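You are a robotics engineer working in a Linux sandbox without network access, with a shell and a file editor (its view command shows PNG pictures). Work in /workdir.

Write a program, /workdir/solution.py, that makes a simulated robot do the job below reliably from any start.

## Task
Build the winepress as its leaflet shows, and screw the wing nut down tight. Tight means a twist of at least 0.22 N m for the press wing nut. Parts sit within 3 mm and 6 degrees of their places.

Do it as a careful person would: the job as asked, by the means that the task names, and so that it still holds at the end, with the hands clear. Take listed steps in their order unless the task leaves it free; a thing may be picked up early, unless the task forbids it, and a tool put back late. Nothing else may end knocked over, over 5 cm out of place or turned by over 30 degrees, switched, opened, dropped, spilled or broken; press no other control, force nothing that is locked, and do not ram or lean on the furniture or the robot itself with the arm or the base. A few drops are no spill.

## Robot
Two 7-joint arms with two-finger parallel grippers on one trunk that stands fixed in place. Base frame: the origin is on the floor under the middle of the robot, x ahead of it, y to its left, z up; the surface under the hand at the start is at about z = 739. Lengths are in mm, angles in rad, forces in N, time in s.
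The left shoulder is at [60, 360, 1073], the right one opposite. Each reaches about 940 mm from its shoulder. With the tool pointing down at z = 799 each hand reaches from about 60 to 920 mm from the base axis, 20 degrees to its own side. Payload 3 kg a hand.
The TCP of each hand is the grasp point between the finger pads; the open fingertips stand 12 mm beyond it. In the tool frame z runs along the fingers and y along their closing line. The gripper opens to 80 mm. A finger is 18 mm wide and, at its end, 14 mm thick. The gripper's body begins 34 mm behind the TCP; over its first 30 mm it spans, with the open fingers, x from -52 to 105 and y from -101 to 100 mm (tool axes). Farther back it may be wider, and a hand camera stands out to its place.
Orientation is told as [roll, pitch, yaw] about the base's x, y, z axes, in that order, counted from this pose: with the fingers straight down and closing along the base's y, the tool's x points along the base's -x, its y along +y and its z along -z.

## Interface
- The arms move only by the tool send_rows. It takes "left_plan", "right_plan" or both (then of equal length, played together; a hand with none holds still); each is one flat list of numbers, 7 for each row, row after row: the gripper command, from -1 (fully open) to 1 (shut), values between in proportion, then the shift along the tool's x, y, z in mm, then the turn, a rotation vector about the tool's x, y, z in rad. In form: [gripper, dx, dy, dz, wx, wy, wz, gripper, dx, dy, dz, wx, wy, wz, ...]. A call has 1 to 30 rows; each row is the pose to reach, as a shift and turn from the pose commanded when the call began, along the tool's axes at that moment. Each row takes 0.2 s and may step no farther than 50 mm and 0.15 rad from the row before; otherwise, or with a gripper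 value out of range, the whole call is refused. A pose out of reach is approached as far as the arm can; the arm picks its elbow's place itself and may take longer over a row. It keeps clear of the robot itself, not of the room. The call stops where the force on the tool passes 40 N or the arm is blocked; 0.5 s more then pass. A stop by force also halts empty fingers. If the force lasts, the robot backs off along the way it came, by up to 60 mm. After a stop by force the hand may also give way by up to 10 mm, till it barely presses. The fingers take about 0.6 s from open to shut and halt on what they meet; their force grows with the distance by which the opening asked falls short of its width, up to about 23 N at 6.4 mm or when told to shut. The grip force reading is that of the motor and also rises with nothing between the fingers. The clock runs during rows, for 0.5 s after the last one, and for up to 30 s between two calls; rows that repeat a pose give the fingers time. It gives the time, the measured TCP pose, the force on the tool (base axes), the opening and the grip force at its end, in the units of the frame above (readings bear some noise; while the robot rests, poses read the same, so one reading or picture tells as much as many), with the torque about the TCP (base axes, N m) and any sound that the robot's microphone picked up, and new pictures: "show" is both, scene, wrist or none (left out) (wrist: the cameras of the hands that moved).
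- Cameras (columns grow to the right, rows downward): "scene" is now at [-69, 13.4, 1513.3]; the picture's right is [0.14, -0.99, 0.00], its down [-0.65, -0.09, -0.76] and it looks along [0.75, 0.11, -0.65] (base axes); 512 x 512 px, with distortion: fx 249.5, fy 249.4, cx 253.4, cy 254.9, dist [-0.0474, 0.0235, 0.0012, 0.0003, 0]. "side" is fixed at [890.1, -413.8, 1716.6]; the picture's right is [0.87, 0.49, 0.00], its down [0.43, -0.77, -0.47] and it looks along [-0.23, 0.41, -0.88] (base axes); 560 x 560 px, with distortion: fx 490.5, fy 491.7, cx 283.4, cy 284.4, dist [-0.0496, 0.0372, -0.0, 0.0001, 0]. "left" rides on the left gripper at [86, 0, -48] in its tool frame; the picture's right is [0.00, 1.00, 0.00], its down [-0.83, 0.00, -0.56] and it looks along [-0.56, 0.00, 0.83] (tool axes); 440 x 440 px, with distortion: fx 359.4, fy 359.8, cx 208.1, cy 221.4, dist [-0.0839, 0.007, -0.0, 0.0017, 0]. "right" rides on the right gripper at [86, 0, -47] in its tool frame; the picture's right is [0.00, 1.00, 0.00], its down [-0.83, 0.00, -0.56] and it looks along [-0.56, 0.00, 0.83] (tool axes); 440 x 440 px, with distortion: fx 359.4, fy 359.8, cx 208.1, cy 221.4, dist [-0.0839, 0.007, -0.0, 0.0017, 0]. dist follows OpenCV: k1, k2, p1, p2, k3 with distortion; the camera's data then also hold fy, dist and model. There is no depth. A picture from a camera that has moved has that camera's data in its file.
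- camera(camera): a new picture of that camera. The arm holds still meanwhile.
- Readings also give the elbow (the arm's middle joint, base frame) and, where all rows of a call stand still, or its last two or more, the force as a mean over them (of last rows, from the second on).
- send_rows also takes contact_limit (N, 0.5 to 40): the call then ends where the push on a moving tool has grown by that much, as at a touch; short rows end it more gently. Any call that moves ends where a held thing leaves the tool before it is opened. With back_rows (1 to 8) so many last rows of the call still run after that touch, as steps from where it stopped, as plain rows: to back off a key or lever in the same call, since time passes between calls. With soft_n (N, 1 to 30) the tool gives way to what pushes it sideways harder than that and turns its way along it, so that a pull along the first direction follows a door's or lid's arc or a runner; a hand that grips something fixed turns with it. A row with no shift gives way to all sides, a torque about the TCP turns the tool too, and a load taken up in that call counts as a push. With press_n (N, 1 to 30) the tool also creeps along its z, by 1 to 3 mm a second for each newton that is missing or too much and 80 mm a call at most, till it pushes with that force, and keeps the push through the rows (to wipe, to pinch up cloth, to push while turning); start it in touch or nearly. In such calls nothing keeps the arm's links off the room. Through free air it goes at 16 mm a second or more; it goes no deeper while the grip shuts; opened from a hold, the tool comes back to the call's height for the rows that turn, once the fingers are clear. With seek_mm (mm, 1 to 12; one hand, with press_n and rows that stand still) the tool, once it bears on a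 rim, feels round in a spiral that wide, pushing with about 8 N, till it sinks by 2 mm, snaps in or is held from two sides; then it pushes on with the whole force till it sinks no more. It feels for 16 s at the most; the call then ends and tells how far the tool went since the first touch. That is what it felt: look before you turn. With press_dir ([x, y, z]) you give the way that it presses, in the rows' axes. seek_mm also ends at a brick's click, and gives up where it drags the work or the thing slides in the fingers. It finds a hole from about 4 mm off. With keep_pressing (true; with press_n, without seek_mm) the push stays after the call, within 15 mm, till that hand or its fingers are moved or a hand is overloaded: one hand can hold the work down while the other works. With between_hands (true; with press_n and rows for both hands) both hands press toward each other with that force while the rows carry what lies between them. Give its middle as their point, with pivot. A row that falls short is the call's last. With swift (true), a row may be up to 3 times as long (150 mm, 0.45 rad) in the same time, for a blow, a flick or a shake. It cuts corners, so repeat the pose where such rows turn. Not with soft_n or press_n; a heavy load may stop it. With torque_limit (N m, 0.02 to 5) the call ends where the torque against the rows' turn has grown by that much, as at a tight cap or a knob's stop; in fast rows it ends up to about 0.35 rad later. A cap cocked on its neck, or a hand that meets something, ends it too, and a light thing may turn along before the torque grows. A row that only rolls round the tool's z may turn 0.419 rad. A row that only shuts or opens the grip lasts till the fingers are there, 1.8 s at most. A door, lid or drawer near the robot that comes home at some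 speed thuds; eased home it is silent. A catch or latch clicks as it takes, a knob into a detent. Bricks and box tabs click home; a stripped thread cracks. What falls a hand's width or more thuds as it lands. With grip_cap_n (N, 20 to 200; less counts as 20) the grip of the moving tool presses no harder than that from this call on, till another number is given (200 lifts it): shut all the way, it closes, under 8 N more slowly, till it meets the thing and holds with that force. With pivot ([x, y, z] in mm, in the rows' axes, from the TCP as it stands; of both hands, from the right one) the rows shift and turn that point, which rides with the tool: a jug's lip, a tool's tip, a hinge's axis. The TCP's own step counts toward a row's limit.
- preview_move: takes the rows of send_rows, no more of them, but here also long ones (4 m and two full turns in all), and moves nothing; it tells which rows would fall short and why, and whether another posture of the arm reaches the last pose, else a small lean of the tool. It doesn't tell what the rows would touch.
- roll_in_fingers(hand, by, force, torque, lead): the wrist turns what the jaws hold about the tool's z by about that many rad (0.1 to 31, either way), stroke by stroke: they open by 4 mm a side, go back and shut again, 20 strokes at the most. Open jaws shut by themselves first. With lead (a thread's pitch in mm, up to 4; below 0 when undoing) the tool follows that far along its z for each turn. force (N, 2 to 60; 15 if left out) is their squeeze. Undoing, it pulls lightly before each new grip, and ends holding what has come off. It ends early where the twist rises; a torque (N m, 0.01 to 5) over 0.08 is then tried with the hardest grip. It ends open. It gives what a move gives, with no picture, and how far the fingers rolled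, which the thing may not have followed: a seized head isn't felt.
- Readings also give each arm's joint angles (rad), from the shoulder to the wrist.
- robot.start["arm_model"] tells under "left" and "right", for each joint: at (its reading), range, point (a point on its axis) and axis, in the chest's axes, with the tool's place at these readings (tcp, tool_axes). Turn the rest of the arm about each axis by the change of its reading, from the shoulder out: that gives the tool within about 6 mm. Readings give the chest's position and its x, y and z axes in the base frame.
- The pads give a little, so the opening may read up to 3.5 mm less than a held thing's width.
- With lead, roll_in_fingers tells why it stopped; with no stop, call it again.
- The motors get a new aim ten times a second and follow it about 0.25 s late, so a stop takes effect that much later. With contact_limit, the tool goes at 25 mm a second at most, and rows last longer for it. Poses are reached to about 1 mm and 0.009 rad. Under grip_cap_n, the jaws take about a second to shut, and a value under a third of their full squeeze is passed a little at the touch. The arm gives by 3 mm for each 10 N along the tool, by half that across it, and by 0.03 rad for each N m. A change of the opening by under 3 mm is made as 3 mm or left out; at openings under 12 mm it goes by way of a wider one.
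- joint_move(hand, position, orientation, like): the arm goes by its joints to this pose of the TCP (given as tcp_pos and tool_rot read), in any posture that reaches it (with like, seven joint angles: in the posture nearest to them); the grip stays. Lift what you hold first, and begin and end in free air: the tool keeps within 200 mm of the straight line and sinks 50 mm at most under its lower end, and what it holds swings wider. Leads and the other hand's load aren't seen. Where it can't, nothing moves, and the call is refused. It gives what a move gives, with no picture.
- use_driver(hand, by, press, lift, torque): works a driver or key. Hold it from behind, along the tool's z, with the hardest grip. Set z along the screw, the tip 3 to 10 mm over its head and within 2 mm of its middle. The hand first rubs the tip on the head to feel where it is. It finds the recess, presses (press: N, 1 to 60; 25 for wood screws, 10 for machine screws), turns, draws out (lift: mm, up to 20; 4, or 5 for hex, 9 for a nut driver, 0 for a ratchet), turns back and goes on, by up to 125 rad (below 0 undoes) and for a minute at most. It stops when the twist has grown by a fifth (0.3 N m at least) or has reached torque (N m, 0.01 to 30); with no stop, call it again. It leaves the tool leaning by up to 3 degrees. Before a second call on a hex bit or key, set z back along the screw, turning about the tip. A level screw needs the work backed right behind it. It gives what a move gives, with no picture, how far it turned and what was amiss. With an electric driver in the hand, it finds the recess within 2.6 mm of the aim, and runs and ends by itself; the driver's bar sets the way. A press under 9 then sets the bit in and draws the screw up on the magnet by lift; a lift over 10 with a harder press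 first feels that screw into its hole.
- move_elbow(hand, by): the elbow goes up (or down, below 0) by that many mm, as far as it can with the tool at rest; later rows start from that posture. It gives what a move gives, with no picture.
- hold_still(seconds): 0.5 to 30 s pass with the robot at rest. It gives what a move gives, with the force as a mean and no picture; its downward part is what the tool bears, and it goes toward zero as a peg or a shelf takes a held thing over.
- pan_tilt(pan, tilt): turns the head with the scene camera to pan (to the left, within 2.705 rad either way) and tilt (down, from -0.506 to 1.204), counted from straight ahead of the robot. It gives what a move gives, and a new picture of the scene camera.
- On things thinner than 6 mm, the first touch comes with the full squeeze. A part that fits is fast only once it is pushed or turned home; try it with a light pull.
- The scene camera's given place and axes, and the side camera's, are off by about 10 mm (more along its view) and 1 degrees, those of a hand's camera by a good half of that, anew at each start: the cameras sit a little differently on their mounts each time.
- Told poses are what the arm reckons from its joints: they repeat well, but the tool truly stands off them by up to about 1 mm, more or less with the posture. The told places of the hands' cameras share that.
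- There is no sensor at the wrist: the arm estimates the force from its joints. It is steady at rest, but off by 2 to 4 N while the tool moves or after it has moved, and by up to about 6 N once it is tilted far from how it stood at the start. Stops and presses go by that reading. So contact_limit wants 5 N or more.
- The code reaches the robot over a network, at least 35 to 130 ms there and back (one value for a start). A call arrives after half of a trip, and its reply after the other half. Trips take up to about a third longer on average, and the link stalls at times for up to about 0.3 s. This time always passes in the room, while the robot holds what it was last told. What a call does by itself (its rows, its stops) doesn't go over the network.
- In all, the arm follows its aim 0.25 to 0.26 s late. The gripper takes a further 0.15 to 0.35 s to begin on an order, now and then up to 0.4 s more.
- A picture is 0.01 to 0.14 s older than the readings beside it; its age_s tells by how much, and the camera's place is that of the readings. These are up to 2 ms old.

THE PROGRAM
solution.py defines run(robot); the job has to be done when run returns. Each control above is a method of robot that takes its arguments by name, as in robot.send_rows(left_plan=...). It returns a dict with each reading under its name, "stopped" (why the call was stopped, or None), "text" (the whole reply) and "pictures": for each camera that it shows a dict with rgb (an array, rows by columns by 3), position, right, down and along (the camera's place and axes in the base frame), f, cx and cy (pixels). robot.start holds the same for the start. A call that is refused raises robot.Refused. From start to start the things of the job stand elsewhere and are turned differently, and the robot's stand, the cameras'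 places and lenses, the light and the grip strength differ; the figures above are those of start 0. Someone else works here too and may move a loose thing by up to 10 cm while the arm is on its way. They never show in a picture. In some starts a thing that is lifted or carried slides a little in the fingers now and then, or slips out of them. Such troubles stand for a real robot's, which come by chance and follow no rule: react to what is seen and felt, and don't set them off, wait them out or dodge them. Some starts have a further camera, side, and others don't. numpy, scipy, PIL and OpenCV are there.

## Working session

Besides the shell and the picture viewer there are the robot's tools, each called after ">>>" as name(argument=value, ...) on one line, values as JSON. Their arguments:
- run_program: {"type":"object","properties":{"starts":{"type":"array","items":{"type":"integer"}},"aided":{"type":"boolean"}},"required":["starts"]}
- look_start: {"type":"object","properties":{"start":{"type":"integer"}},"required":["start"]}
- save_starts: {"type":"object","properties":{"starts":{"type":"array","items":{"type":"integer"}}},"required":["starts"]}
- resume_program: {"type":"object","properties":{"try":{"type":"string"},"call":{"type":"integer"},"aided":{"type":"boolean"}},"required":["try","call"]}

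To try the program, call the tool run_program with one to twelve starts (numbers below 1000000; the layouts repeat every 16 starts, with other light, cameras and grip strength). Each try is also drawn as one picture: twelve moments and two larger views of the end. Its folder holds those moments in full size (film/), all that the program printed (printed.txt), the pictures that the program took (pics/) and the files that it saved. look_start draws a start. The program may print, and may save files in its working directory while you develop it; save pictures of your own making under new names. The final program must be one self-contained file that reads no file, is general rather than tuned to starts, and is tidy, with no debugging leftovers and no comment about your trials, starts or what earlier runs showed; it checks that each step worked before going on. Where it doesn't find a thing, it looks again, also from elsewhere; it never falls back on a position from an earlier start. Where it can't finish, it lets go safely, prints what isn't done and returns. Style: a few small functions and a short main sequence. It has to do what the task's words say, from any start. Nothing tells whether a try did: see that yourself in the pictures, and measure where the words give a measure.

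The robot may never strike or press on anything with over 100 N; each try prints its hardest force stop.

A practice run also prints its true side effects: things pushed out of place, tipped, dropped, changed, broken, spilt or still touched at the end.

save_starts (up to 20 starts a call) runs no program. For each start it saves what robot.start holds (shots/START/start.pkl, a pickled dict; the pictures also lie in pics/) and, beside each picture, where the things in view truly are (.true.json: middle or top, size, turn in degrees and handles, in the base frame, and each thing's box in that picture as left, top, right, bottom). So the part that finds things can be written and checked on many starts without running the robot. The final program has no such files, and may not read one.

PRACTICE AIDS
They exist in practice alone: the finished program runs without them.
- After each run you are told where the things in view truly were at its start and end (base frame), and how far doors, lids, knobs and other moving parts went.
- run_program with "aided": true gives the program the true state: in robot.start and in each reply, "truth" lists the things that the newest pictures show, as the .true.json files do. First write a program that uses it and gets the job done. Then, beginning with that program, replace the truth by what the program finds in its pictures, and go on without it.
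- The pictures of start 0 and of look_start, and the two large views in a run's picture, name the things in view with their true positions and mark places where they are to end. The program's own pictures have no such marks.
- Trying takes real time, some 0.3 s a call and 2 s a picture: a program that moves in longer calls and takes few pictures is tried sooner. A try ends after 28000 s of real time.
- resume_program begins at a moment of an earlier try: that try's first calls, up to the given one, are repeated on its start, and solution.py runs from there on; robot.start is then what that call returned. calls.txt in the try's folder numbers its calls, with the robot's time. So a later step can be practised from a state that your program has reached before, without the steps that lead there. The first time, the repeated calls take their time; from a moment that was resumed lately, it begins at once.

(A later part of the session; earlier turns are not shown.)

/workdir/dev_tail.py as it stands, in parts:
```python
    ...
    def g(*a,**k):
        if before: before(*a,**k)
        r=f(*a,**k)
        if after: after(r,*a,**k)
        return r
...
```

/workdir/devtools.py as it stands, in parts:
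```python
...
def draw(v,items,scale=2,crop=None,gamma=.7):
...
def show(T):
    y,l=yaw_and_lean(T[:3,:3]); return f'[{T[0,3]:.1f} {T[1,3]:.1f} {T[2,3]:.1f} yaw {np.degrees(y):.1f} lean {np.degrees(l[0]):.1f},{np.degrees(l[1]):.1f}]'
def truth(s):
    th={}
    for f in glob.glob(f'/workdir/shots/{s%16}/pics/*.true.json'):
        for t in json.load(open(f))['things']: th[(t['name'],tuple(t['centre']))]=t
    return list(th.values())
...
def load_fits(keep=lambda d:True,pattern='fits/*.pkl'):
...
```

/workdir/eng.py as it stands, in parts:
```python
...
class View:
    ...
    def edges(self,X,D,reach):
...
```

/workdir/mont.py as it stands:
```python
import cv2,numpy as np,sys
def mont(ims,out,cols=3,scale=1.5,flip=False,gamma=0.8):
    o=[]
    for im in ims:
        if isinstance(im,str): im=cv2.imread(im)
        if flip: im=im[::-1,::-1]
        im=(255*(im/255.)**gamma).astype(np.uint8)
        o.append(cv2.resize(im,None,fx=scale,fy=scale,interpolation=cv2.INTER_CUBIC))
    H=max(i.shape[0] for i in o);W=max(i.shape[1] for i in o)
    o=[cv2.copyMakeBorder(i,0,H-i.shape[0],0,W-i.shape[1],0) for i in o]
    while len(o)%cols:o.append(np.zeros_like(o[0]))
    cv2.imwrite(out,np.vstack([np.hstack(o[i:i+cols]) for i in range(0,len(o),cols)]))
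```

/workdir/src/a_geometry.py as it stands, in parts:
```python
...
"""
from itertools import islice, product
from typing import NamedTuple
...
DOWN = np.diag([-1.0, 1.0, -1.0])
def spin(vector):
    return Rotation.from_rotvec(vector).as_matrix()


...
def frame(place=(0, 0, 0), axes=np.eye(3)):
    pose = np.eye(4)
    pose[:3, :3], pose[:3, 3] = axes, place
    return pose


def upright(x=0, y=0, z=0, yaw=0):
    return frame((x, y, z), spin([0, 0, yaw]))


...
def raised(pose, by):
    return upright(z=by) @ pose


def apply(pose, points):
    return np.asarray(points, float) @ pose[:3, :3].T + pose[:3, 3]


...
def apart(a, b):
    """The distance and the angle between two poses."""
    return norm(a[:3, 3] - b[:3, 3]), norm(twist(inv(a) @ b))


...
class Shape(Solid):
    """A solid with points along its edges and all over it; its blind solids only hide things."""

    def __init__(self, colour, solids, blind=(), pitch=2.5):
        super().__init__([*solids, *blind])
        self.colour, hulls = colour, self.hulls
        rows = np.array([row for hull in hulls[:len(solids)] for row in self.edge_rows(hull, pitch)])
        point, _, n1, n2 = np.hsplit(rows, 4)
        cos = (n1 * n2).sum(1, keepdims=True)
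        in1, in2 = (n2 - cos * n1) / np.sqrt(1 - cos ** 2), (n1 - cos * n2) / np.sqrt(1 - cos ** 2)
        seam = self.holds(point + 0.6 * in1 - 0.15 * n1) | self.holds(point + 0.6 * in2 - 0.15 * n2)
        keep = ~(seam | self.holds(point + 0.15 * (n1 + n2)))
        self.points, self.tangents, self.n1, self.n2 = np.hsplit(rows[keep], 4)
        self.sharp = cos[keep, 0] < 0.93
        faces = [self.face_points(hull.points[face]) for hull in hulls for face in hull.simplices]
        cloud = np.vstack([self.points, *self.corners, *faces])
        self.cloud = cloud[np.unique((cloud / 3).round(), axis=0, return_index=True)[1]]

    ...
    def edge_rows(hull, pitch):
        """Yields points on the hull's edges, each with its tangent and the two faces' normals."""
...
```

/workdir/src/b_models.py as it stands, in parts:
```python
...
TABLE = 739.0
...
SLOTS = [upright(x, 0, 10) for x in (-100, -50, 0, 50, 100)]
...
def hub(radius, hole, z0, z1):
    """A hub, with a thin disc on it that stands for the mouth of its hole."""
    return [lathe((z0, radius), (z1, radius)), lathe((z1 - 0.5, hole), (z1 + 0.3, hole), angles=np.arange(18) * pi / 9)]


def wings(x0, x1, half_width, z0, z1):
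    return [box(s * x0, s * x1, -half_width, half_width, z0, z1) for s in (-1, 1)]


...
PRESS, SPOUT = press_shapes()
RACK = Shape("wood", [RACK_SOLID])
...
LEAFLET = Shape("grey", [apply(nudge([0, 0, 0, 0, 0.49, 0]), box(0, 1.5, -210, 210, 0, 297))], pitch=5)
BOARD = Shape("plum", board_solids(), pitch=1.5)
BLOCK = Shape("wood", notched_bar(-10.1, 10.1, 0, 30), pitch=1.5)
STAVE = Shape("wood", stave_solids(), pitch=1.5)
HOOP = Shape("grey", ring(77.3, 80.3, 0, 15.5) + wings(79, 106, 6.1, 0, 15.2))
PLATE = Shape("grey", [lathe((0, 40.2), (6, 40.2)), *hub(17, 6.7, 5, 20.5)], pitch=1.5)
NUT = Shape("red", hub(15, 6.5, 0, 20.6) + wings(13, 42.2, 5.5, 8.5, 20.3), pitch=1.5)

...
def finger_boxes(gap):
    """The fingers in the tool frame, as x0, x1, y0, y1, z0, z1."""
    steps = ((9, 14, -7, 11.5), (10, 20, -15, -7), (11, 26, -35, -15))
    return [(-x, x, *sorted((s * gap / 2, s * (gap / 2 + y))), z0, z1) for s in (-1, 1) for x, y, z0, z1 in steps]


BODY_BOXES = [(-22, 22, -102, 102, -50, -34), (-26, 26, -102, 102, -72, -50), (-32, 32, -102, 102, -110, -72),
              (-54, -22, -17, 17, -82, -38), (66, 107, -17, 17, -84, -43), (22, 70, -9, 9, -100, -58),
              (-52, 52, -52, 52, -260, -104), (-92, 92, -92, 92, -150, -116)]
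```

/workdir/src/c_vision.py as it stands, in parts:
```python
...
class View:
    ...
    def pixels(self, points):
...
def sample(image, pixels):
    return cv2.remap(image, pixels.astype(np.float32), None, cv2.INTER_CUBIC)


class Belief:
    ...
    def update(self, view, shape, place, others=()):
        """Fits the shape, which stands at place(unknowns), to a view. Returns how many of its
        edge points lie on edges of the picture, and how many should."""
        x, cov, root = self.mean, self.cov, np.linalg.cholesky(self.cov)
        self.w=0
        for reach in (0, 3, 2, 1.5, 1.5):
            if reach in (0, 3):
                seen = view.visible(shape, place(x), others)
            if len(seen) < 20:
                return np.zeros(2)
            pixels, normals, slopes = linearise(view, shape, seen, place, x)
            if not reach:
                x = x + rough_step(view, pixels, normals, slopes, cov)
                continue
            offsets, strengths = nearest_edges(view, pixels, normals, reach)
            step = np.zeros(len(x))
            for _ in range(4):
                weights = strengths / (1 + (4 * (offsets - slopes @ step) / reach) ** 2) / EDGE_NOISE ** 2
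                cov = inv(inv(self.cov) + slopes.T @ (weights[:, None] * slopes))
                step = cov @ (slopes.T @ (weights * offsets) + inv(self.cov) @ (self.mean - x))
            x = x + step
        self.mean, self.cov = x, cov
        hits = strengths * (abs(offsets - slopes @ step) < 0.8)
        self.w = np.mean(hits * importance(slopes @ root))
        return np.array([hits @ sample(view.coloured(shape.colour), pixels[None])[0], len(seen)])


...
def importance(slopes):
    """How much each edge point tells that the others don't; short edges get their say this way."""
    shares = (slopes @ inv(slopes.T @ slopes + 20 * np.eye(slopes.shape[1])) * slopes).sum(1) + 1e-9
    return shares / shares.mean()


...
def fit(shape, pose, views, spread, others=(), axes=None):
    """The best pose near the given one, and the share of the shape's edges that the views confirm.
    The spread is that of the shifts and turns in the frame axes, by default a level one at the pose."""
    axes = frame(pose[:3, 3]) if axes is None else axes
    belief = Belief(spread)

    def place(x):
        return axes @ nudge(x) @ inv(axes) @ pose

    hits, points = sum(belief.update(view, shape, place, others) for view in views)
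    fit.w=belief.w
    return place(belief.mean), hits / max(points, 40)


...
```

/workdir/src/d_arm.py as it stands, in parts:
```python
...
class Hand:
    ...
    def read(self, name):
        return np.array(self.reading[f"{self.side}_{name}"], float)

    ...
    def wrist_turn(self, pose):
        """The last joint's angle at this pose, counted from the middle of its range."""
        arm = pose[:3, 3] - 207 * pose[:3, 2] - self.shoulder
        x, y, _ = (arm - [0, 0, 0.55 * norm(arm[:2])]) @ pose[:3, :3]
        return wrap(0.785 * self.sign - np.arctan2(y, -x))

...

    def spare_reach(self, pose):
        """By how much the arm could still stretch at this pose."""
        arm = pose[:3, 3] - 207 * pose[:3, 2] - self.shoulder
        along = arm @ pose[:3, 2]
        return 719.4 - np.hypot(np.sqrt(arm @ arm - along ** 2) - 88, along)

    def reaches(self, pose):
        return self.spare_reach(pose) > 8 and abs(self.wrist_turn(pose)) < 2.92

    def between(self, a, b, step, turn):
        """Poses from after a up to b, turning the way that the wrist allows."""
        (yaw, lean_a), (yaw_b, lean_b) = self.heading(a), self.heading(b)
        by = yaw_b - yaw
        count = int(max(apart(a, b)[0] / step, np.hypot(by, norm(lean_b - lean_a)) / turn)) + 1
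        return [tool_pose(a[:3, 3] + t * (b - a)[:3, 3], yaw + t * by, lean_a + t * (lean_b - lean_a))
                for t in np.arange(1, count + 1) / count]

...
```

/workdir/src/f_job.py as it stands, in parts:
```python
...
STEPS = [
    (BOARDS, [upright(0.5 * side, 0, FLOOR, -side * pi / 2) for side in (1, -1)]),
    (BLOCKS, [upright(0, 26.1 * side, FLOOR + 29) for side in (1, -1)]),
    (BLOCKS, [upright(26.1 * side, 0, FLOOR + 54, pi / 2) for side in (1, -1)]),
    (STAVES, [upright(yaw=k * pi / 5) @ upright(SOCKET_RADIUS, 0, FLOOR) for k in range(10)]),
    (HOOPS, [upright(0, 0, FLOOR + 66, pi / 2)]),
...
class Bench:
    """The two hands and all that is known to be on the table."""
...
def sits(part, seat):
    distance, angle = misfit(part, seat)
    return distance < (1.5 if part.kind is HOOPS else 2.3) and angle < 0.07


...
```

```bash
cd /workdir && cat > s2.py <<'E'
import os; os.environ['OMP_NUM_THREADS']='1'; os.environ['OPENBLAS_NUM_THREADS']='1'
from devtools import *
cv2.setNumThreads(1)
res={}; rng=np.random.default_rng(0)
for f in sorted(glob.glob('fits/*.pkl')):
  for d in load_fits(lambda d:d['by']==sys.argv[1] or (len(sys.argv)>2 and d['by']==sys.argv[2]),f):
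    if d['score']<.5 or (d['shape']=='PRESS' and rng.random()<.7): continue
    T,sc=fit(d['S'],d['pose'],[d['view']],d['spread'],d['O'],d['axes']); w=fit.w
    a=rng.uniform(0,7); r=rng.uniform(15,40)
    _,sn=fit(d['S'],upright(r*np.cos(a),r*np.sin(a))@d['pose'],[d['view']],d['spread'],d['O'],d['axes']) if d['by']=='take' else (0,0)
    res.setdefault((d['by'],d['shape']),[]).append((apart(T,d['T'])[0],sc,w,sn,fit.w))
for k,v in res.items():
    v=np.array(v); print(k,len(v),'diff max %.1f'%v[:,0].max(),'score',np.percentile(v[:,1],[0,50]),'w',np.percentile(v[:,2],[0,50]),*(['neg',np.sort(v[:,3])[-3:],np.sort(v[:,4])[-3:]] if k[0]=='take' else []))
E
(timeout 570 python s2.py take line_up > o1.txt 2>&1 & timeout 570 python s2.py inspect seen_shift > o2.txt 2>&1; wait); cat o1.txt o2.txt
```

```text
('take', 'BOARD') 16 diff max 0.0 score [0.799 0.917] w [0.783 0.921] neg [0.184 0.222 0.291] [0.236 0.268 0.289]
('line_up', 'BOARD') 18 diff max 0.1 score [0.686 0.806] w [0.703 0.804]
('take', 'BLOCK') 33 diff max 0.0 score [0.849 0.922] w [0.828 0.904] neg [0.413 0.439 0.478] [0.373 0.437 0.452]
('line_up', 'BLOCK') 37 diff max 0.6 score [0.701 0.809] w [0.653 0.804]
('take', 'STAVE') 24 diff max 0.0 score [0.667 0.889] w [0.71  0.862] neg [0.303 0.315 0.332] [0.408 0.423 0.469]
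('line_up', 'STAVE') 30 diff max 4.7 score [0.53  0.812] w [0.587 0.791]
('take', 'HOOP') 2 diff max 0.0 score [0.639 0.642] w [0.641 0.664] neg [0.041 0.108] [0.161 0.341]
('line_up', 'HOOP') 2 diff max 0.1 score [0.715 0.728] w [0.676 0.693]
('take', 'PLATE') 2 diff max 0.1 score [0.683 0.74 ] w [0.705 0.75 ] neg [0.084 0.154] [0.107 0.173]
('line_up', 'PLATE') 2 diff max 0.0 score [0.678 0.678] w [0.726 0.734]
('take', 'NUT') 1 diff max 0.1 score [0.606 0.606] w [0.629 0.629] neg [0.11] [0.17]
('line_up', 'NUT') 1 diff max 0.3 score [0.636 0.636] w [0.627 0.627]
('inspect', 'BOARD') 15 diff max 0.0 score [0.755 0.888] w [0.759 0.887]
('seen_shift', 'PRESS') 61 diff max 0.1 score [0.545 0.735] w [0.624 0.786]
('inspect', 'BLOCK') 33 diff max 0.0 score [0.766 0.9  ] w [0.735 0.874]
('inspect', 'STAVE') 20 diff max 0.4 score [0.773 0.846] w [0.725 0.869]
('inspect', 'HOOP') 2 diff max 0.0 score [0.56  0.616] w [0.661 0.687]
('inspect', 'PLATE') 2 diff max 0.1 score [0.647 0.728] w [0.757 0.781]
('inspect', 'NUT') 14 diff max 0.7 score [0.55 0.62] w [0.557 0.604]
```

```bash
cd /workdir && python - <<'E'
p='src/c_vision.py'; s=open(p).read()
s=s.replace('''        hits = strengths * (abs(offsets - slopes @ step) < 0.8)
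        self.w = np.mean(hits * importance(slopes @ root))
        return np.array([hits @ sample(view.coloured(shape.colour), pixels[None])[0], len(seen)])''','''        hits = (strengths * (abs(offsets - slopes @ step) < 0.8)) @ importance(slopes @ root)
        coloured = sample(view.coloured(shape.colour), pixels[None]).mean()
        return np.array([hits * min(1, coloured / 0.75), len(seen)])''').replace("        self.w=0\n","").replace("    fit.w=belief.w\n","")
open(p,'w').write(s)
E
cat > s1.py <<'E'
from devtools import *
F=load_fits(lambda d:d['shape'] in('NUT','PLATE','HOOP'),'fits/018_start22.pkl')
print([(i,d['shape'],d['by']) for i,d in enumerate(F)])
ims=[]
pick=[[d for d in F if (d['shape'],d['by'])==k][j] for k,j in ((('NUT','take'),0),(('NUT','line_up'),0),(('NUT','inspect'),3),(('PLATE','take'),0),(('PLATE','line_up'),0),(('HOOP','take'),0))]
for d in pick:
    T,sc=fit(d['S'],d['pose'],[d['view']],d['spread'],d['O'],d['axes']); print(round(sc,2),end=' ')
    z=1.9 if d['shape']=='HOOP' else 3
    im=draw(d['view'],[(d['S'],T)],z,800,gamma=.55); ims.append(im)
mont(ims,'v/a.png',3,.6,gamma=1)
E
python s1.py
```

```text
[(0, 'HOOP', 'take'), (1, 'HOOP', 'line_up'), (2, 'HOOP', 'line_up'), (3, 'HOOP', 'inspect'), (4, 'HOOP', 'take'), (5, 'HOOP', 'inspect'), (6, 'PLATE', 'take'), (7, 'PLATE', 'inspect'), (8, 'PLATE', 'take'), (9, 'PLATE', 'line_up'), (10, 'PLATE', 'line_up'), (11, 'PLATE', 'inspect'), (12, 'NUT', 'take'), (13, 'NUT', 'line_up'), (14, 'NUT', 'inspect'), (15, 'NUT', 'inspect'), (16, 'NUT', 'inspect'), (17, 'NUT', 'inspect'), (18, 'NUT', 'inspect'), (19, 'NUT', 'inspect'), (20, 'NUT', 'inspect'), (21, 'NUT', 'inspect'), (22, 'NUT', 'inspect'), (23, 'NUT', 'inspect'), (24, 'NUT', 'inspect'), (25, 'NUT', 'inspect'), (26, 'NUT', 'inspect'), (27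, 'NUT', 'inspect'), (28, 'NUT', 'inspect'), (29, 'NUT', 'inspect')]
0.63 0.63 0.63 0.8 0.73 0.64 
```

View /workdir/v/a.png

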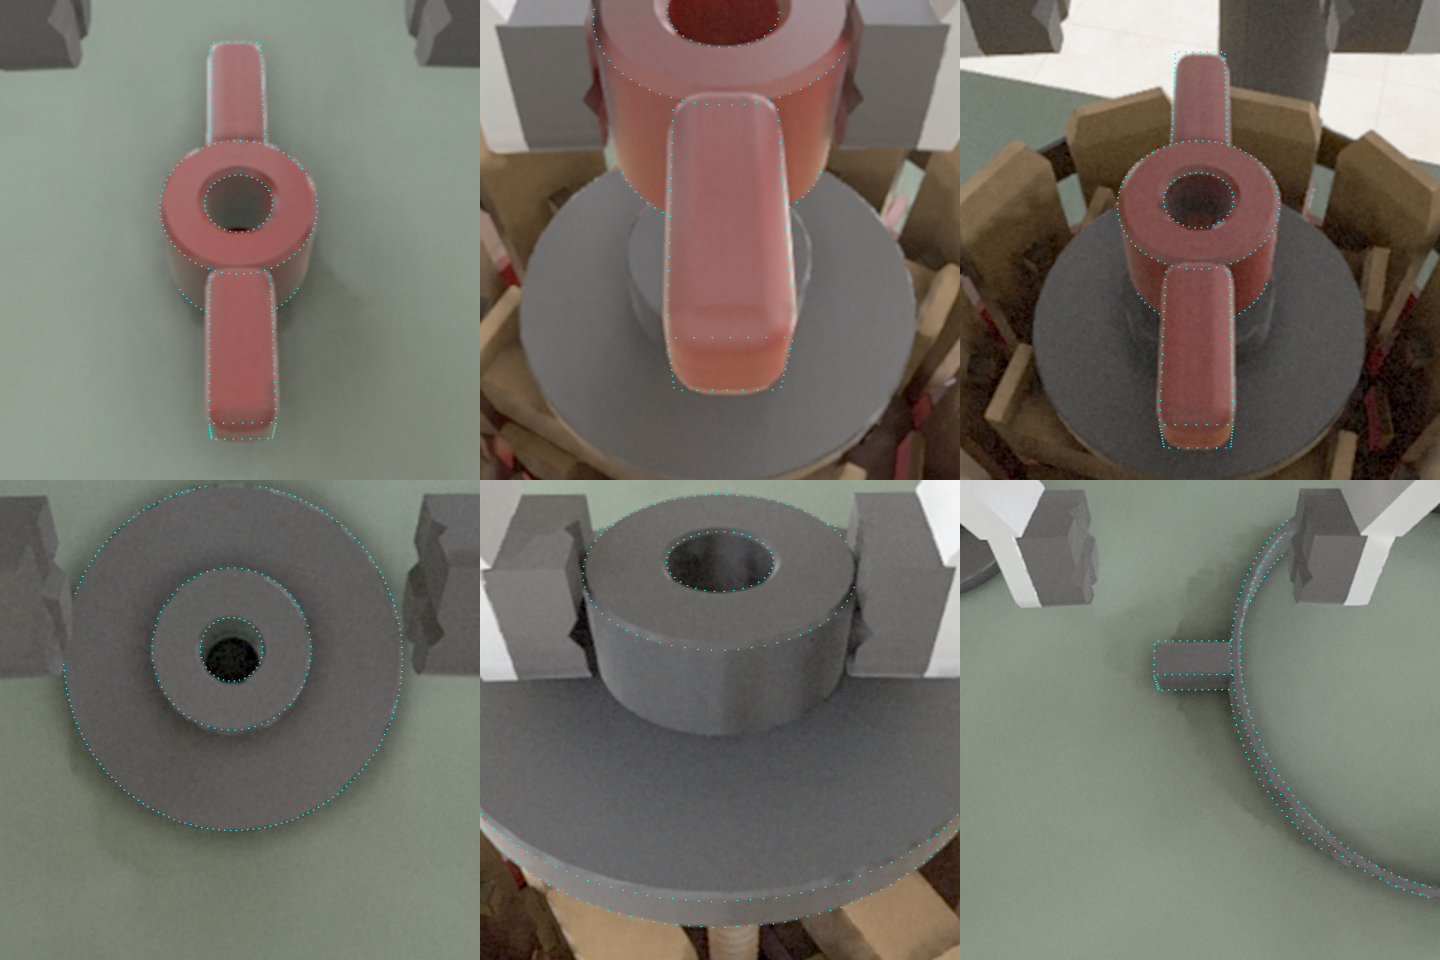

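```bash
cd /workdir
python - <<'E'
p='src/a_geometry.py'; s=open(p).read()
s=s.replace('''    """A solid with points along its edges and all over it; its blind solids only hide things."""

    def __init__(self, colour, solids, blind=(), pitch=2.5):
        super().__init__([*solids, *blind])
        self.colour, hulls = colour, self.hulls
        rows = np.array([row for hull in hulls[:len(solids)] for row in self.edge_rows(hull, pitch)])
''','''    """A solid with points along its edges and all over it; its blind solids only hide things.
    It counts as seen where a picture confirms the share `clear` of its edges."""

    def __init__(self, colour, solids, blind=(), pitch=2.5, clear=0.52):
        super().__init__([*solids, *blind])
        self.colour, self.clear = colour, clear
        rows = np.array([row for hull in self.hulls[:len(solids)] for row in self.edge_rows(hull, pitch)])
''').replace("for hull in hulls for face in hull.simplices]","for hull in self.hulls for face in hull.simplices]")
open(p,'w').write(s)
p='src/b_models.py'; s=open(p).read()
s=s.replace("wings(79, 106, 6.1, 0, 15.2))","wings(79, 106, 6.1, 0, 15.2), clear=0.4)").replace("*hub(17, 6.7, 5, 20.5)], pitch=1.5)","*hub(17, 6.7, 5, 20.5)], pitch=1.5, clear=0.4)").replace("8.5, 20.3), pitch=1.5)","8.5, 20.3), pitch=1.5, clear=0.4)")
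open(p,'w').write(s)
p='src/d_arm.py'; s=open(p).read()
old=s[s.index('    def spare_reach'):s.index('    def reaches')]
s=s.replace(old,'''    def wrist(self, pose):
        """Where the forearm ends at this pose."""
        flange = pose[:3, 3] - 207 * pose[:3, 2]
        inward = self.shoulder - flange
        inward -= (inward @ pose[:3, 2]) * pose[:3, 2]
        return flange + 88 * inward / norm(inward)

    def spare_reach(self, pose):
        """By how much the arm could still stretch at this pose."""
        return 719.4 - norm(self.wrist(pose) - self.shoulder)

''')
open(p,'w').write(s)
E
cat > src/e_plan.py <<'E'
# --------------------------------------------------------------------------------------- planning

LOOK_HEIGHT = 55.0


class Grip(NamedTuple):
    """A way to hold a part: the tool's pose in the part's frame, the width between the pads and how
    much wider they open on the way to it. A rough grip only serves to shift the part on the table."""
    pose: np.ndarray
    width: float
    cost: float
    play: float
    rough: bool


def pinches(centre, yaw, width, tilts, offset=0.0, cost=0.0, play=14.0, rough=False):
    """Grips from both sides that close across the yaw, with the fingertips down to the centre's
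    height. Offset and tilt both go away from the camera's side."""
    poses = [frame((offset, 0, 11.5 * np.cos(t) + 9 * abs(np.sin(t))), spin([0, t, 0]) @ DOWN) for t in tilts]
    return [Grip(upright(*centre, yaw + side) @ pose, width, cost + abs(tilt) - 0.2 * tilt, play, rough)
            for side in (0, pi) for pose, tilt in zip(poses, tilts)]


def swivels(centres, turn, width, cost=1.0):
    """Rough grips from all round the closing line, which the turn takes from the part's y axis."""
    return [Grip(frame(centre, spin(turn) @ spin([0, angle, 0])) @ upright(z=-back, yaw=side),
                 width, cost + 0.05 * back, 14.0, True)
            for centre in centres for angle in np.arange(36) * pi / 18 for side in (0, pi) for back in (3, 8)]


def resting(shape, up):
    """The pose of a shape that rests on level ground with this direction upward."""
    axes = Rotation.align_vectors([[0, 0, 1]], [up])[0].as_matrix()
    low, high = np.sort(np.vstack(shape.corners) @ axes.T, axis=0)[[0, -1]]
    return frame([*-(low + high)[:2] / 2, -low[2]], axes)


class Kind(NamedTuple):
    """A sort of part. It looks the same after each of its turns. It comes in over its seat at hover,
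    begins to engage entry mm above the seat, and is let go slide mm above it. When it has fallen
    over it is righted with the further grips, by way of the poses in which ups point upward."""
    name: str
    shape: Shape
    grips: list
    turns: tuple = (0, pi)
    hover: tuple = (0, 0, 16)
    entry: float = 5.0
    slide: float = 0.0
    further_grips: list = []
    ups: tuple = ()


ROUND = tuple(np.arange(12) * pi / 6)
TILTS = (0, 0.2, -0.2, 0.35, -0.35, 0.5, -0.5)
BOARD_GRIPS = [*pinches((0, 25.65, 20.5), 0, 20.1, (0.3, 0.4, 0.55), offset=26),
               *pinches((0, 25.65, 20.5), 0, 20.1, TILTS, cost=0.5)]
BLOCK_GRIPS = [*pinches((0, 0, 8), 0, 20.2, (0.3, 0.4, 0.55), offset=26),
               *pinches((0, 0, 8), 0, 20.2, TILTS, cost=0.5),
               *pinches((0, 0, 26), pi / 2, 30, TILTS, cost=2, play=8, rough=True),
               *pinches((39.9, 0, 26), pi / 2, 5, TILTS, cost=4, play=8, rough=True),
               *pinches((-39.9, 0, 26), pi / 2, 5, TILTS, cost=4, play=8, rough=True)]
BLOCK_SWIVELS = [*swivels([(-28, 0, 13), (0, 0, 15), (28, 0, 13)], (0, 0, 0), 20.2),
                 *swivels([(-10, 0, 15), (10, 0, 15)], (pi / 2, 0, 0), 30)]
STAVE_GRIPS = [*pinches((0, 0, 80), pi / 2, 10, (0, 0.15, -0.15, 0.3, -0.3)),
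               *pinches((0, 0, 70), 0, 34, TILTS, cost=0.6)]
STAVE_SWIVELS = [*swivels([(0, 0, z) for z in (12, 45, 78)], (0, 0, 0), 34),
                 *swivels([(0, 0, z) for z in (12, 42, 83)], (0, 0, pi / 2), 10)]
HOOP_GRIPS = [grip for x in (-91.5, 91.5) for grip in pinches((x, 0, 8), pi / 2, 29, TILTS)]
LUG_GRIPS = pinches((0, 0, 4), 0, 12, TILTS, offset=-94)
PLATE_GRIPS = [grip for yaw in ROUND[:6] for grip in pinches((0, 0, 8), yaw, 34, (*TILTS, 0.62, 0.75))]
NUT_GRIPS = pinches((0, 0, 4.5), 0, 30, TILTS)

BOARDS = Kind("board", BOARD, BOARD_GRIPS, turns=(0,), hover=(0, 7, 27), entry=18)
BLOCKS = Kind("block", BLOCK, BLOCK_GRIPS, further_grips=BLOCK_SWIVELS,
              ups=((1, 0, 0), (-1, 0, 0), (0, 1, 0), (0, -1, 0), (0, 0, -1)))
STAVES = Kind("stave", STAVE, STAVE_GRIPS, hover=(0, 0, 27), entry=18, slide=5, further_grips=STAVE_SWIVELS,
              ups=((1, 0, 0.095), (-1, 0, 0.095)))
HOOPS = Kind("hoop", HOOP, HOOP_GRIPS, hover=(0, 0, 42), entry=32, slide=25.5)
PLATES = Kind("plate", PLATE, PLATE_GRIPS, turns=ROUND, hover=(0, 0, 50), entry=41)
NUTS = Kind("wing nut", NUT, NUT_GRIPS, turns=ROUND, hover=(0, 0, 19), entry=9.5)


class Thing:
    """Something on the table; a part has a kind."""

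    def __init__(self, shape, pose, kind=None):
        self.shape, self.pose, self.kind = shape, pose, kind


class Move(NamedTuple):
    """A hand takes a part to a goal: a seat, or a place on the table."""
    hand: Hand
    part: Thing
    grip: Grip
    goal: np.ndarray
    to_seat: bool

    @property
    def release(self):
        """The part's pose when it is let go."""
        return raised(self.goal, self.part.kind.slide * self.to_seat)


def gripper_boxes(gap):
    return np.array(finger_boxes(gap) + [np.add(b, (-2, 2) * 3) for b in BODY_BOXES])


def load_box(shape, held):
    """The box round a held part, in the tool frame."""
    corners = apply(held, np.vstack(shape.corners))
    return np.array([corners.min(0), corners.max(0)]).T.ravel()


def drawn_back(pose, by):
    """The tool's pose moved upward, but square to the line on which the fingers close."""
    way = [0, 0, 1] - pose[2, 1] * pose[:3, 1]
    return frame(by * way / norm(way)) @ pose


def release_gap(grip):
    return grip.width + 6


class Room:
    """The things that a hand has to keep clear of."""

    def __init__(self, things):
        self.cloud = np.vstack([apply(thing.pose, thing.shape.cloud) for thing in things]).astype(np.float32)

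    def clearance(self, pose, boxes):
        """How near the boxes, which ride on the pose, come to anything, up to 25 mm."""
        middles, halves = (boxes[:, 1::2] + boxes[:, ::2]) / 2, (boxes[:, 1::2] - boxes[:, ::2]) / 2
        lowest = (apply(pose, middles)[:, 2] - halves @ abs(pose[2, :3])).min()
        if lowest < TABLE:
            return 0.0
        near = apply(inv(pose), self.cloud[self.cloud[:, 2] > lowest - 25])
        near = near[((near > boxes[:, ::2].min(0) - 25) & (near < boxes[:, 1::2].max(0) + 25)).all(1)]
        gaps = [np.square(np.maximum(abs(near - middle) - half, 0)).sum(1).min(initial=625)
                for middle, half in zip(middles, halves)]
        return min(np.sqrt(min(gaps)), lowest - TABLE)

    def hazard(self, hand, pose, gap):
        """The cost of going down to a pose with the fingers so wide; infinite if it can't be done."""
        lean = np.arccos(np.clip(-pose[2, 2], -1, 1))
        if lean > 0.95 or not (hand.reaches(pose) and hand.reaches(drawn_back(pose, LOOK_HEIGHT))):
            return np.inf
        least, boxes = 25.0, gripper_boxes(gap)
        for height in (0, 12, 25, 45, 70, 100):
            least = min(least, self.clearance(drawn_back(pose, height), boxes))
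            if least < 0.5:
                return np.inf
        if norm(self.cloud - hand.wrist(pose), axis=1).min() < 85:
            return np.inf
        stretch = 30 - hand.spare_reach(drawn_back(pose, LOOK_HEIGHT))
        excess = [3 - least, stretch, abs(hand.wrist_turn(pose)) - 2.7, lean - 0.55]
        return np.maximum(excess, 0) @ [0.3, 0.02, 2, 2]

    def route(self, hand, start, end, boxes, margin):
        """The corners of the lowest free way up, across and down, or None. Where the arm can't go as
        high as that at full stretch, the way across bends in toward the shoulder."""
        ups = [[pose] + [raised(pose, by) for by in range(12, 360, 12) if hand.spare_reach(raised(pose, by)) > margin]
               for pose in (start, end)]
        for bend, height in product((0, 60, 150), min(start[2, 3], end[2, 3]) + np.arange(0, 360, 12)):
            up, over = (min(poses, key=lambda pose: abs(pose[2, 3] - height)) for poses in ups)
            way = hand.between(up, over, 15, 0.12)
            corners = [up, over]
            if bend:
                middle = way[len(way) // 2]
                inward = (hand.shoulder - middle[:3, 3]) * [1, 1, 0]
                corners.insert(1, raised(frame(bend * inward / norm(inward)) @ middle, max(0, height - middle[2, 3])))
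                way = hand.between(up, corners[1], 15, 0.12) + hand.between(corners[1], over, 15, 0.12)
            if (all(hand.spare_reach(pose) > margin - 3 for pose in way)
                    and all(self.clearance(pose, boxes) > 6 + margin for pose in [up, *way[::-1]])):
                return [*corners, end]
        return None


def grip_costs(bench, part, poses, grips, taking):
    """For each pose of the part, each hand and each grip, the cost of taking or leaving it there."""
    others = [thing for thing in bench.things if thing is not part]
    rooms = (Room([*others, Thing(part.shape, pose)]) for pose in poses)
    return np.array([[[room.hazard(hand, pose @ grip.pose, grip.width + grip.play if taking else release_gap(grip))
                       for grip in grips] for hand in bench.hands] for pose, room in zip(poses, rooms)])


def seat_costs(bench, part, goals, grips):
    """For each goal in the press, each hand and each grip, the cost of setting the part in. The goals
    are left to the hand that is nearer to them."""
    costs = grip_costs(bench, part, [raised(goal, part.kind.slide) for goal in goals], grips, taking=False)
    distances = np.array([[norm(goal[:2, 3] - hand.shoulder[:2]) for hand in bench.hands] for goal in goals])
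    bias = np.maximum(0, 0.9 + 0.004 * (distances - distances[:, ::-1]))
    return costs + bias[..., None] + [np.inf if grip.rough else 0 for grip in grips]


def best_move(bench, part, grips, goals, costs, to_seat, limit=99.0):
    """The cheapest move of the part for which there is a free way, given the costs at its goals."""
    turns = np.array([apart(part.pose, goal)[1] for goal in goals])[:, None, None]
    costs = costs + grip_costs(bench, part, [part.pose], grips, taking=True) + [g.cost for g in grips] + 0.05 * turns
    room = bench.room(part)
    for goal, hand, grip in zip(*np.unravel_index(np.argsort(costs, axis=None)[:25], costs.shape)):
        if costs[goal, hand, grip] > limit:
            break
        move = Move(bench.hands[hand], part, grips[grip], goals[goal], to_seat)
        boxes = np.vstack([gripper_boxes(move.grip.width), load_box(part.shape, inv(move.grip.pose))])
        if room.route(move.hand, part.pose @ move.grip.pose, move.release @ move.grip.pose, boxes, margin=8):
            return move
    return None


def free_places(bench, part, ups=()):
    """Poses in which the part could wait on the table, at the few spots with the most room."""
    cloud = bench.room(part).cloud[::5, :2]
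    spots = np.array(list(product(range(570, 860, 20), range(-380, 520, 20))))
    spaces = np.array([norm(cloud - spot, axis=1).min() for spot in spots])
    merits, chosen = np.minimum(spaces, 150) - 0.1 * norm(spots - (650, 100), axis=1), []
    for index in np.argsort(-merits):
        roomy = spaces[index] > norm(part.shape.bounds[1, :2]) + 20
        if roomy and len(chosen) < 5 and all(norm(spots[index] - spot) > 130 for spot in chosen):
            chosen.append(spots[index])
    rests = [resting(part.shape, up) for up in [(0, 0, 1), *ups]]
    return [upright(*spot, TABLE, yaw) @ rest for spot in chosen for rest in rests for yaw in np.arange(8) * pi / 4]


def detour(bench, part, goals):
    """The first move of the cheapest chain of moves by way of the table to one of the goals, or None."""
    fallen = part.pose[2, 2] < 0.99
    grips = part.kind.grips + part.kind.further_grips * fallen
    places = free_places(bench, part, part.kind.ups * fallen)
    waits = grip_costs(bench, part, places, grips, taking=True)
    moves = waits + [grip.cost + 2 for grip in grips]
    onward = (moves + seat_costs(bench, part, goals, grips).min(0)).min((1, 2))
    for _ in range(3):
        onward = np.minimum(onward, (moves + (waits + onward[:, None, None]).min(0)).min((1, 2)))
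    return best_move(bench, part, grips, places, waits + onward[:, None, None], to_seat=False)


def plan(bench, parts, seats):
    """The next move: a part straight to a seat, the farthest part first, or else a detour."""
    kind = parts[0].kind
    goals = [seat @ upright(yaw=turn) for seat in seats for turn in kind.turns]
    parts = sorted(parts, key=lambda part: -min(norm(part.pose[:2, 3] - h.shoulder[:2]) for h in bench.hands))
    costs = seat_costs(bench, parts[0], goals, kind.grips)
    moves = chain((best_move(bench, part, kind.grips, goals, costs, to_seat=True, limit=3.5) for part in parts),
                  (detour(bench, part, goals) for part in parts[::-1]))
    return next(filter(None, moves), None)


E
sed -i 's/^from itertools import islice, product/from itertools import chain, product/' src/a_geometry.py
cat > t4.py <<'E'
import os; os.environ['OMP_NUM_THREADS']='1'; os.environ['OPENBLAS_NUM_THREADS']='1'
from devtools import *
# offline planning on all layouts, from the truth plus guessed extras
def world(s,rng):
    st=pickle.load(open(f'shots/{s}/start.pkl','rb'))
    class R: start=st
    b=Bench(R); b.press=Thing(PRESS,upright(720,100,TABLE)); b.things=[b.press]; tr=truth(s)
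    sv=sorted([t for t in tr if 'stave' in t['name']],key=lambda t:(t['centre'][1]>100,t['centre'][0]))
    for t in (sv[2],sv[7]):
        T=upright(*t['centre'][:2],TABLE,np.radians(t['yaw'])); b.things+=[Thing(RACK,T)]+[Thing(STAVE,T@q,STAVES) for q in SLOTS]
    for t in tr:
        T=upright(*t['centre'][:2],TABLE,np.radians(t['yaw']))
        if 'hoop' in t['name']: b.things.append(Thing(HOOP,T,HOOPS))
        if 'board' in t['name']: b.things.append(Thing(BOARD,T@upright(0,-29.5),BOARDS))
        if 'block' in t['name']: b.things.append(Thing(BLOCK,T,BLOCKS))
    b.things+=[Thing(BLOCK,upright(rng.uniform(750,870),-350,TABLE,rng.uniform(-.3,.3)),BLOCKS),Thing(PLATE,upright(rng.uniform(880,940),rng.uniform(400,450),TABLE),PLATES),Thing(NUT,upright(630,-360,TABLE),NUTS)]
    far=max(apply(t.pose,t.shape.cloud)[:,0].max() for t in b.things if t.pose[1,3]<0)
    b.things.append(Thing(LEAFLET,upright(max(900,far+15),-120,TABLE)))
    return b
def go(b,steps=STEPS):
    out=[]; done=[]
    for kind,seats in steps:
        seats=[b.press.pose@q for q in seats]
        for p in b.parts(kind):
            k=[i for i,q in enumerate(seats) if sits(p,q)]
            if k: seats.pop(k[0]); done.append(p)
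        n=0
        while seats:
            m=plan(b,[p for p in b.parts(kind) if p not in done],seats); n+=1
            if m is None or n>16: out.append('FAIL '+kind.name+str([p.pose[:2,3].round() for p in b.parts(kind) if p not in done])); return out
            k=[i for i,q in enumerate(seats) if norm(q[:3,3]-m.goal[:3,3])<.1]
            tilt=np.arcsin(m.grip.pose[2,0]); ang=np.degrees(np.arctan2(m.goal[1,3]-100,m.goal[0,3]-720))
            out.append(f"{kind.name[:2]}{m.hand.side[0].upper()}"+(f"{m.grip.width:.0f}" if m.grip.width!=kind.grips[0].width else '')+(f"/{tilt:.1f}" if abs(tilt)>.45 else '')+('' if k else f'>{m.goal[:2,3].round().astype(int)}'))
            m.part.pose=m.goal
            if k: seats.pop(k[0]); done.append(m.part)
    return out
if __name__=='__main__':
  for s in map(int,sys.argv[1:]):
    t0=time.time(); print(s,*go(world(s,np.random.default_rng(s))),round(time.time()-t0),flush=True)
E
python -c "
import scipy; print(scipy.__version__)
import cv2; print(cv2.__version__)"; (timeout 560 python t4.py 0 1 > o1.txt 2>&1 &  timeout 560 python t4.py 2 3 > o2.txt 2>&1; wait); cat o1.txt o2.txt
```

```text
1.16.1
4.12.0
Traceback (most recent call last):
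  File "/workdir/t4.py", line 39, in <module>
    t0=time.time(); print(s,*go(world(s,np.random.default_rng(s))),round(time.time()-t0),flush=True)
                             ~~^^^^^^^^^^^^^^^^^^^^^^^^^^^^^^^^^^^
  File "/workdir/t4.py", line 29, in go
    m=plan(b,[p for p in b.parts(kind) if p not in done],seats); n+=1
  File "<string>", line 854, in plan
  File "<string>", line 853, in <genexpr>
  File "<string>", line 836, in detour
TypeError: can't multiply sequence by non-int of type 'numpy.bool'
Traceback (most recent call last):
  File "/workdir/t4.py", line 39, in <module>
    t0=time.time(); print(s,*go(world(s,np.random.default_rng(s))),round(time.time()-t0),flush=True)
                             ~~^^^^^^^^^^^^^^^^^^^^^^^^^^^^^^^^^^^
  File "/workdir/t4.py", line 29, in go
    m=plan(b,[p for p in b.parts(kind) if p not in done],seats); n+=1
  File "<string>", line 854, in plan
  File "<string>", line 853, in <genexpr>
  File "<string>", line 836, in detour
TypeError: can't multiply sequence by non-int of type 'numpy.bool'
```

```bash
cd /workdir && python - <<'E'
p='src/e_plan.py'; s=open(p).read()
s=s.replace('''    grips = part.kind.grips + part.kind.further_grips * fallen
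    places = free_places(bench, part, part.kind.ups * fallen)
''','''    grips = part.kind.grips + (part.kind.further_grips if fallen else [])
    places = free_places(bench, part, part.kind.ups if fallen else ())
''').replace("def free_places(bench, part, ups=()):","def free_places(bench, part, ups):")
open(p,'w').write(s)
E
(timeout 560 python t4.py 0 1 4 5 > o1.txt 2>&1 &  timeout 560 python t4.py 2 3 6 7 > o2.txt 2>&1; wait); cat o1.txt o2.txt
```

```text
0 boR boR blR blR blR blR30/0.5>[ 630 -240] blL stL34 stR stL stR stL stL stL stL stL stL hoL plL wiR 30
1 boR boR>[ 549 -241] boL blR blR blR blR30/0.5>[ 570 -220] blL stR34 stR34/0.5 stR stL stL stL stL stL stL stL hoL plL wiR 31
4 boR boR blR blR blR blR>[ 570 -240] blL stR stL stL stL stL stL stL stL stL stL hoL plL/0.8>[650 480] plL wiR 52
5 boL boL blR blR blR30/0.5>[ 570 -220] blL blR30/0.5>[ 570 -220] blL stR34 stR stL stL stL stL stL stL stL stL hoL plL/0.5 wiR 40
2 boR boL blR blR blR blR30/0.5>[ 570 -220] blL stR stL stL stL stL stL stL stL stL FAIL stave[array([865., -65.])] 28
3 boR boR blR blR blR>[570 200] blL blR30/0.5>[ 630 -240] blL stL stR stL stR stL stL stL stL stL stL hoL plL/0.6 wiR 40
6 boL boR blR blR blR blR30/0.5>[ 570 -200] blL stR34 stR stL stL stL stL stL stL stL stL hoL plL/0.5 wiR 28
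7 boR boL blR blR blR blR30/0.5>[ 570 -220] blL stR34 stL34 stR stL stL stL stL stL stL stL hoL plL/0.6 wiR 29
```

```bash
cd /workdir && cat > s1.py <<'E'
from t4 import *
b=world(2,np.random.default_rng(2)); print(show(b.things[-1].pose),[show(t.pose) for t in b.things if t.shape is RACK])
p=min(b.parts(STAVES),key=lambda p:norm(p.pose[:2,3]-(865,-65)))
b.things=[t for t in b.things if t is p or t.kind not in (STAVES,BLOCKS,BOARDS)]
h=b.hands[1]
for g in STAVE_GRIPS:
    T=p.pose@g.pose
    if h.spare_reach(T)>-10: print(g.width,round(np.arcsin(g.pose[2,0]),2),why(b,p,T,h,g.width+14))
for s in range(16):
    sv=[t['centre'][:2] for t in truth(s) if 'stave' in t['name']]; print(s,max([c for c in sv if c[1]<100]),max([c for c in sv if c[1]>100]),end='; ')
E
python s1.py; ls shots/2/pics; ls runs/004_start18
```

```text
[906.0 -120.0 739.0 yaw 0.0 lean 0.0,0.0] ['[765.0 -60.0 739.0 yaw -3.0 lean 0.0,0.0]', '[676.0 306.0 739.0 yaw 3.0 lean 0.0,0.0]']
34 -0.35 25.0 HOOP box0 reach 7/11 wrist -1.37
34 -0.5 25.0 HOOP box0 reach 26/31 wrist -1.52
34 0.35 25.0 HOOP box0 reach 7/11 wrist 1.77
34 0.5 25.0 HOOP box0 reach 26/31 wrist 1.62
0 [815.0, -91.0] [898.0, 256.0]; 1 [877.0, -57.0] [810.0, 251.0]; 2 [864.0, -65.0] [776.0, 311.0]; 3 [808.0, -100.0] [855.0, 288.0]; 4 [779.0, -96.0] [762.0, 291.0]; 5 [861.0, -73.0] [824.0, 275.0]; 6 [860.0, -69.0] [796.0, 267.0]; 7 [856.0, -49.0] [868.0, 310.0]; 8 [846.0, -54.0] [795.0, 269.0]; 9 [828.0, -98.0] [795.0, 261.0]; 10 [823.0, -99.0] [862.0, 261.0]; 11 [860.0, -89.0] [809.0, 262.0]; 12 [790.0, -107.0] [855.0, 297.0]; 13 [832.0, -63.0] [789.0, 252.0]; 14 [768.0, -66.0] [785.0, 294.0]; 15 [763.0, -96.0] [779.0, 275.0]; 000_left.json
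000_left.png
000_left.true.json
000_right.json
000_right.png
000_right.true.json
000_scene.json
000_scene.png
000_scene.true.json
000_side.json
000_side.png
000_side.true.json
calls.txt
film
film.png
log.pkl
pics
printed.txt
solution.py
```

```bash
cd /workdir && python -c "
import cv2
im=cv2.imread('shots/2/pics/000_scene.png'); 
import os
f='shots/2/pics/000_side.png'
a=cv2.resize(im[130:400,120:420],None,fx=2.2,fy=2.2,interpolation=cv2.INTER_CUBIC)
if os.path.exists(f):
    b=cv2.imread(f)[150:560,150:560]; b=cv2.resize(b,(a.shape[0],a.shape[0]),interpolation=cv2.INTER_CUBIC); a=cv2.hconcat([a,b])
cv2.imwrite('v/a.png',a)"
```

```text
(no output)
```

View /workdir/v/a.png

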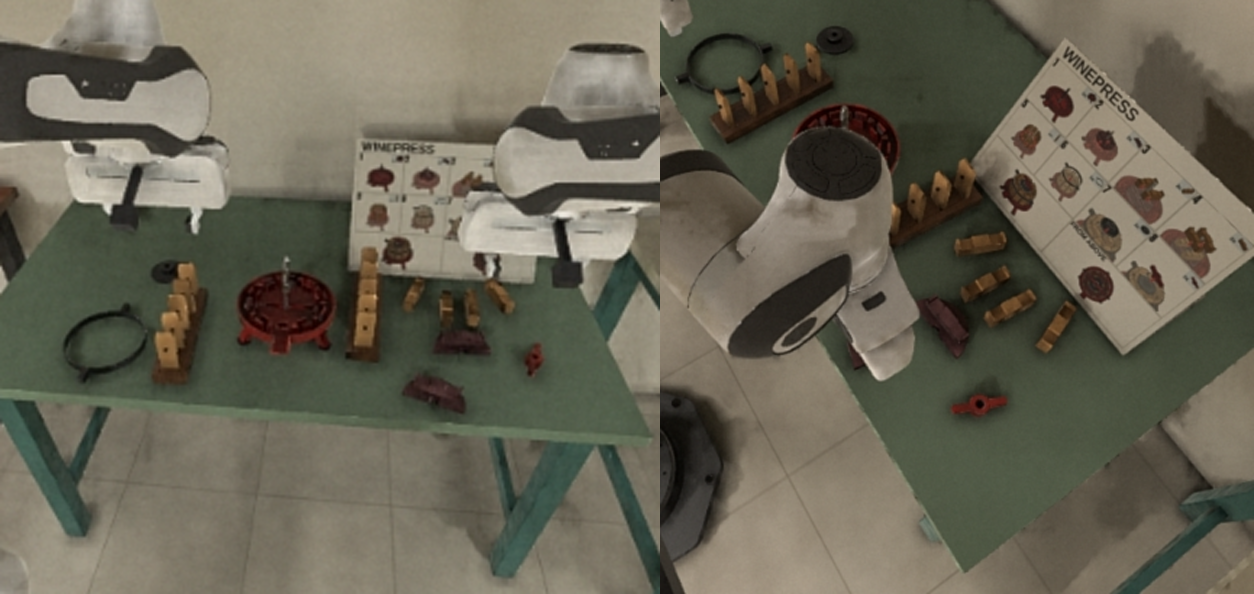

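```bash
cd /workdir && cat > s1.py <<'E'
from t4 import *
b=world(2,np.random.default_rng(2)); print(*go(b,STEPS[:4]))
p=min(b.parts(STAVES),key=lambda p:norm(p.pose[:2,3]-(865,-65)))
seats=[b.press.pose@q for q in STEPS[3][1]]; seats=[s for s in seats if not any(sits(q,s) for q in b.parts(STAVES))]; print([show(s) for s in seats])
goals=[s@upright(yaw=t) for s in seats for t in (0,pi)]
print(seat_costs(b,p,goals,STAVE_GRIPS).min(2)); print(grip_costs(b,p,[p.pose],STAVE_GRIPS,True).min(2))
for h in b.hands:
  for g in STAVE_GRIPS[:5]: print(h.side,why(b,p,raised(goals[0],5)@g.pose,h,16))
E
python s1.py
```

```text
boR boL blR blR blR blR30/0.5>[ 570 -220] blL stR stL stL stL stL stL stL stL stL FAIL stave[array([865., -65.])]
['[698.7 34.4 795.0 yaw -108.0 lean 0.0,0.0]']
[[0.765 1.035]
 [0.765 1.035]]
[[inf inf]]
left 1.0 BLOCK box3 reach 90/85 wrist 0.94
left 3.0 BLOCK box3 reach 58/53 wrist 0.93
left 1.3 BLOCK box3 reach 120/116 wrist 0.97
left 4.3 BLOCK box3 reach 25/19 wrist 0.92
left 1.3 BLOCK box3 reach 147/145 wrist 1.00
right 1.0 BLOCK box3 reach 56/52 wrist -1.65
right 3.0 BLOCK box3 reach 35/30 wrist -1.57
right 1.3 BLOCK box3 reach 76/72 wrist -1.75
right 4.3 BLOCK box3 reach 13/8 wrist -1.51
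right 1.3 BLOCK box3 reach 94/91 wrist -1.88
```

```bash
cd /workdir && cat > s1.py <<'E'
from t4 import *
b=world(2,np.random.default_rng(2))
p=min(b.parts(STAVES),key=lambda p:norm(p.pose[:2,3]-(865,-65)))
print(show(p.pose)); h=b.hands[1]
print(grip_costs(b,p,[p.pose],STAVE_GRIPS,True)[0,1])
for g in STAVE_GRIPS:
    T=p.pose@g.pose
    if h.spare_reach(T)>8: print(g.width,round(np.arcsin(g.pose[2,0]),2),why(b,p,T,h,g.width+14),norm(b.room().cloud-h.wrist(T),axis=1).min())
for kind,seats in STEPS[:4]:
    for q,s in zip([q for q in b.parts(kind) if q is not p and q.pose[2,3]<760],seats if kind is not STAVES else seats[:7]+seats[8:]): q.pose=b.press.pose@s
for g in STAVE_GRIPS:
    T=p.pose@g.pose
    if h.spare_reach(T)>8: print(g.width,round(np.arcsin(g.pose[2,0]),2),why(b,p,T,h,g.width+14),norm(b.room().cloud-h.wrist(T),axis=1).min(),b.room().hazard(h,T,48),b.room(p).hazard(h,T,48))
E
python s1.py
```

```text
[864.9 -65.2 749.0 yaw -3.0 lean 0.0,0.0]
[inf inf inf inf inf inf inf inf inf inf inf inf inf inf inf inf inf inf inf inf inf inf inf inf]
34 -0.5 0.0 STAVE box10 reach 26/31 wrist -1.52 136.40081201580662
34 0.5 0.0 STAVE box9 reach 26/31 wrist 1.62 136.40081201580662
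34 -0.5 0.0 STAVE box13 reach 26/31 wrist -1.52 158.55408371877797 inf inf
34 0.5 0.0 STAVE box13 reach 26/31 wrist 1.62 158.55408371877795 inf inf
```

```bash
cd /workdir && python - <<'E'
p='src/b_models.py'; s=open(p).read()
s=s.replace("(-52, 52, -52, 52, -260, -104), (-92, 92, -92, 92, -150, -116)]","(-52, 52, -52, 52, -260, -104), (-92, 92, -40, 40, -150, -116), (-40, 40, -92, 92, -150, -116),\n              (-72, 72, -72, 72, -150, -116)]")
open(p,'w').write(s)
E
(timeout 560 python t4.py 2 8 9 10 11 > o1.txt 2>&1 &  timeout 560 python t4.py 12 13 14 15 > o2.txt 2>&1; wait); cat o1.txt o2.txt
```

```text
2 boR boL blR blR blR blR30/0.5>[ 570 -220] blL stR stR34/0.5 stL stL stL stL stL stL stL stL hoL plL/0.6 wiR 29
8 boR boL blR blR30/0.5>[570   0] blR blL blR5/0.5>[570   0] blL stR34 stR stR stL stL stL stL stL stL stL hoL plL/0.5 wiR 44
9 boR boL blR blR blR blR30/0.5>[ 570 -240] blL stR stR stL stL stL stL stL stL stL stL hoL plL/0.5 wiR 29
10 boR boR blR blR blR>[ 570 -240] blL blR30/0.5>[ 570 -240] blL stL34 stR stR stL stL stL stL stL stL stL hoL plL/0.6 wiR 41
11 boR boR blR blR blR blR5/0.5>[570   0] blL stR34 stR stR stL stL stL stL stL stL stL hoL plL/0.5 wiR 27
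12 boR boR blR blR blR blR30/0.5>[ 610 -240] blL stL stR stL stL stL stL stL stL stL stL hoL plL wiR 28
13 boR boR blR blR blR blR30/0.5>[ 570 -240] blL stR34 stR stL stL stL stL stL stL stL stL hoL plL/0.6 wiR 28
14 boR boR>[ 610 -211] boL blR blR/0.6 blR blR>[ 610 -240] blL stL stL stL stL stL stL stL stL stL stL hoL plL/0.5 wiR 29
15 boR boR>[ 549 -261] boL blR blR blR blR>[ 570 -240] blL stR stL stL stL stL stL stL stL stL stL hoL plL/0.5 wiR 28
```

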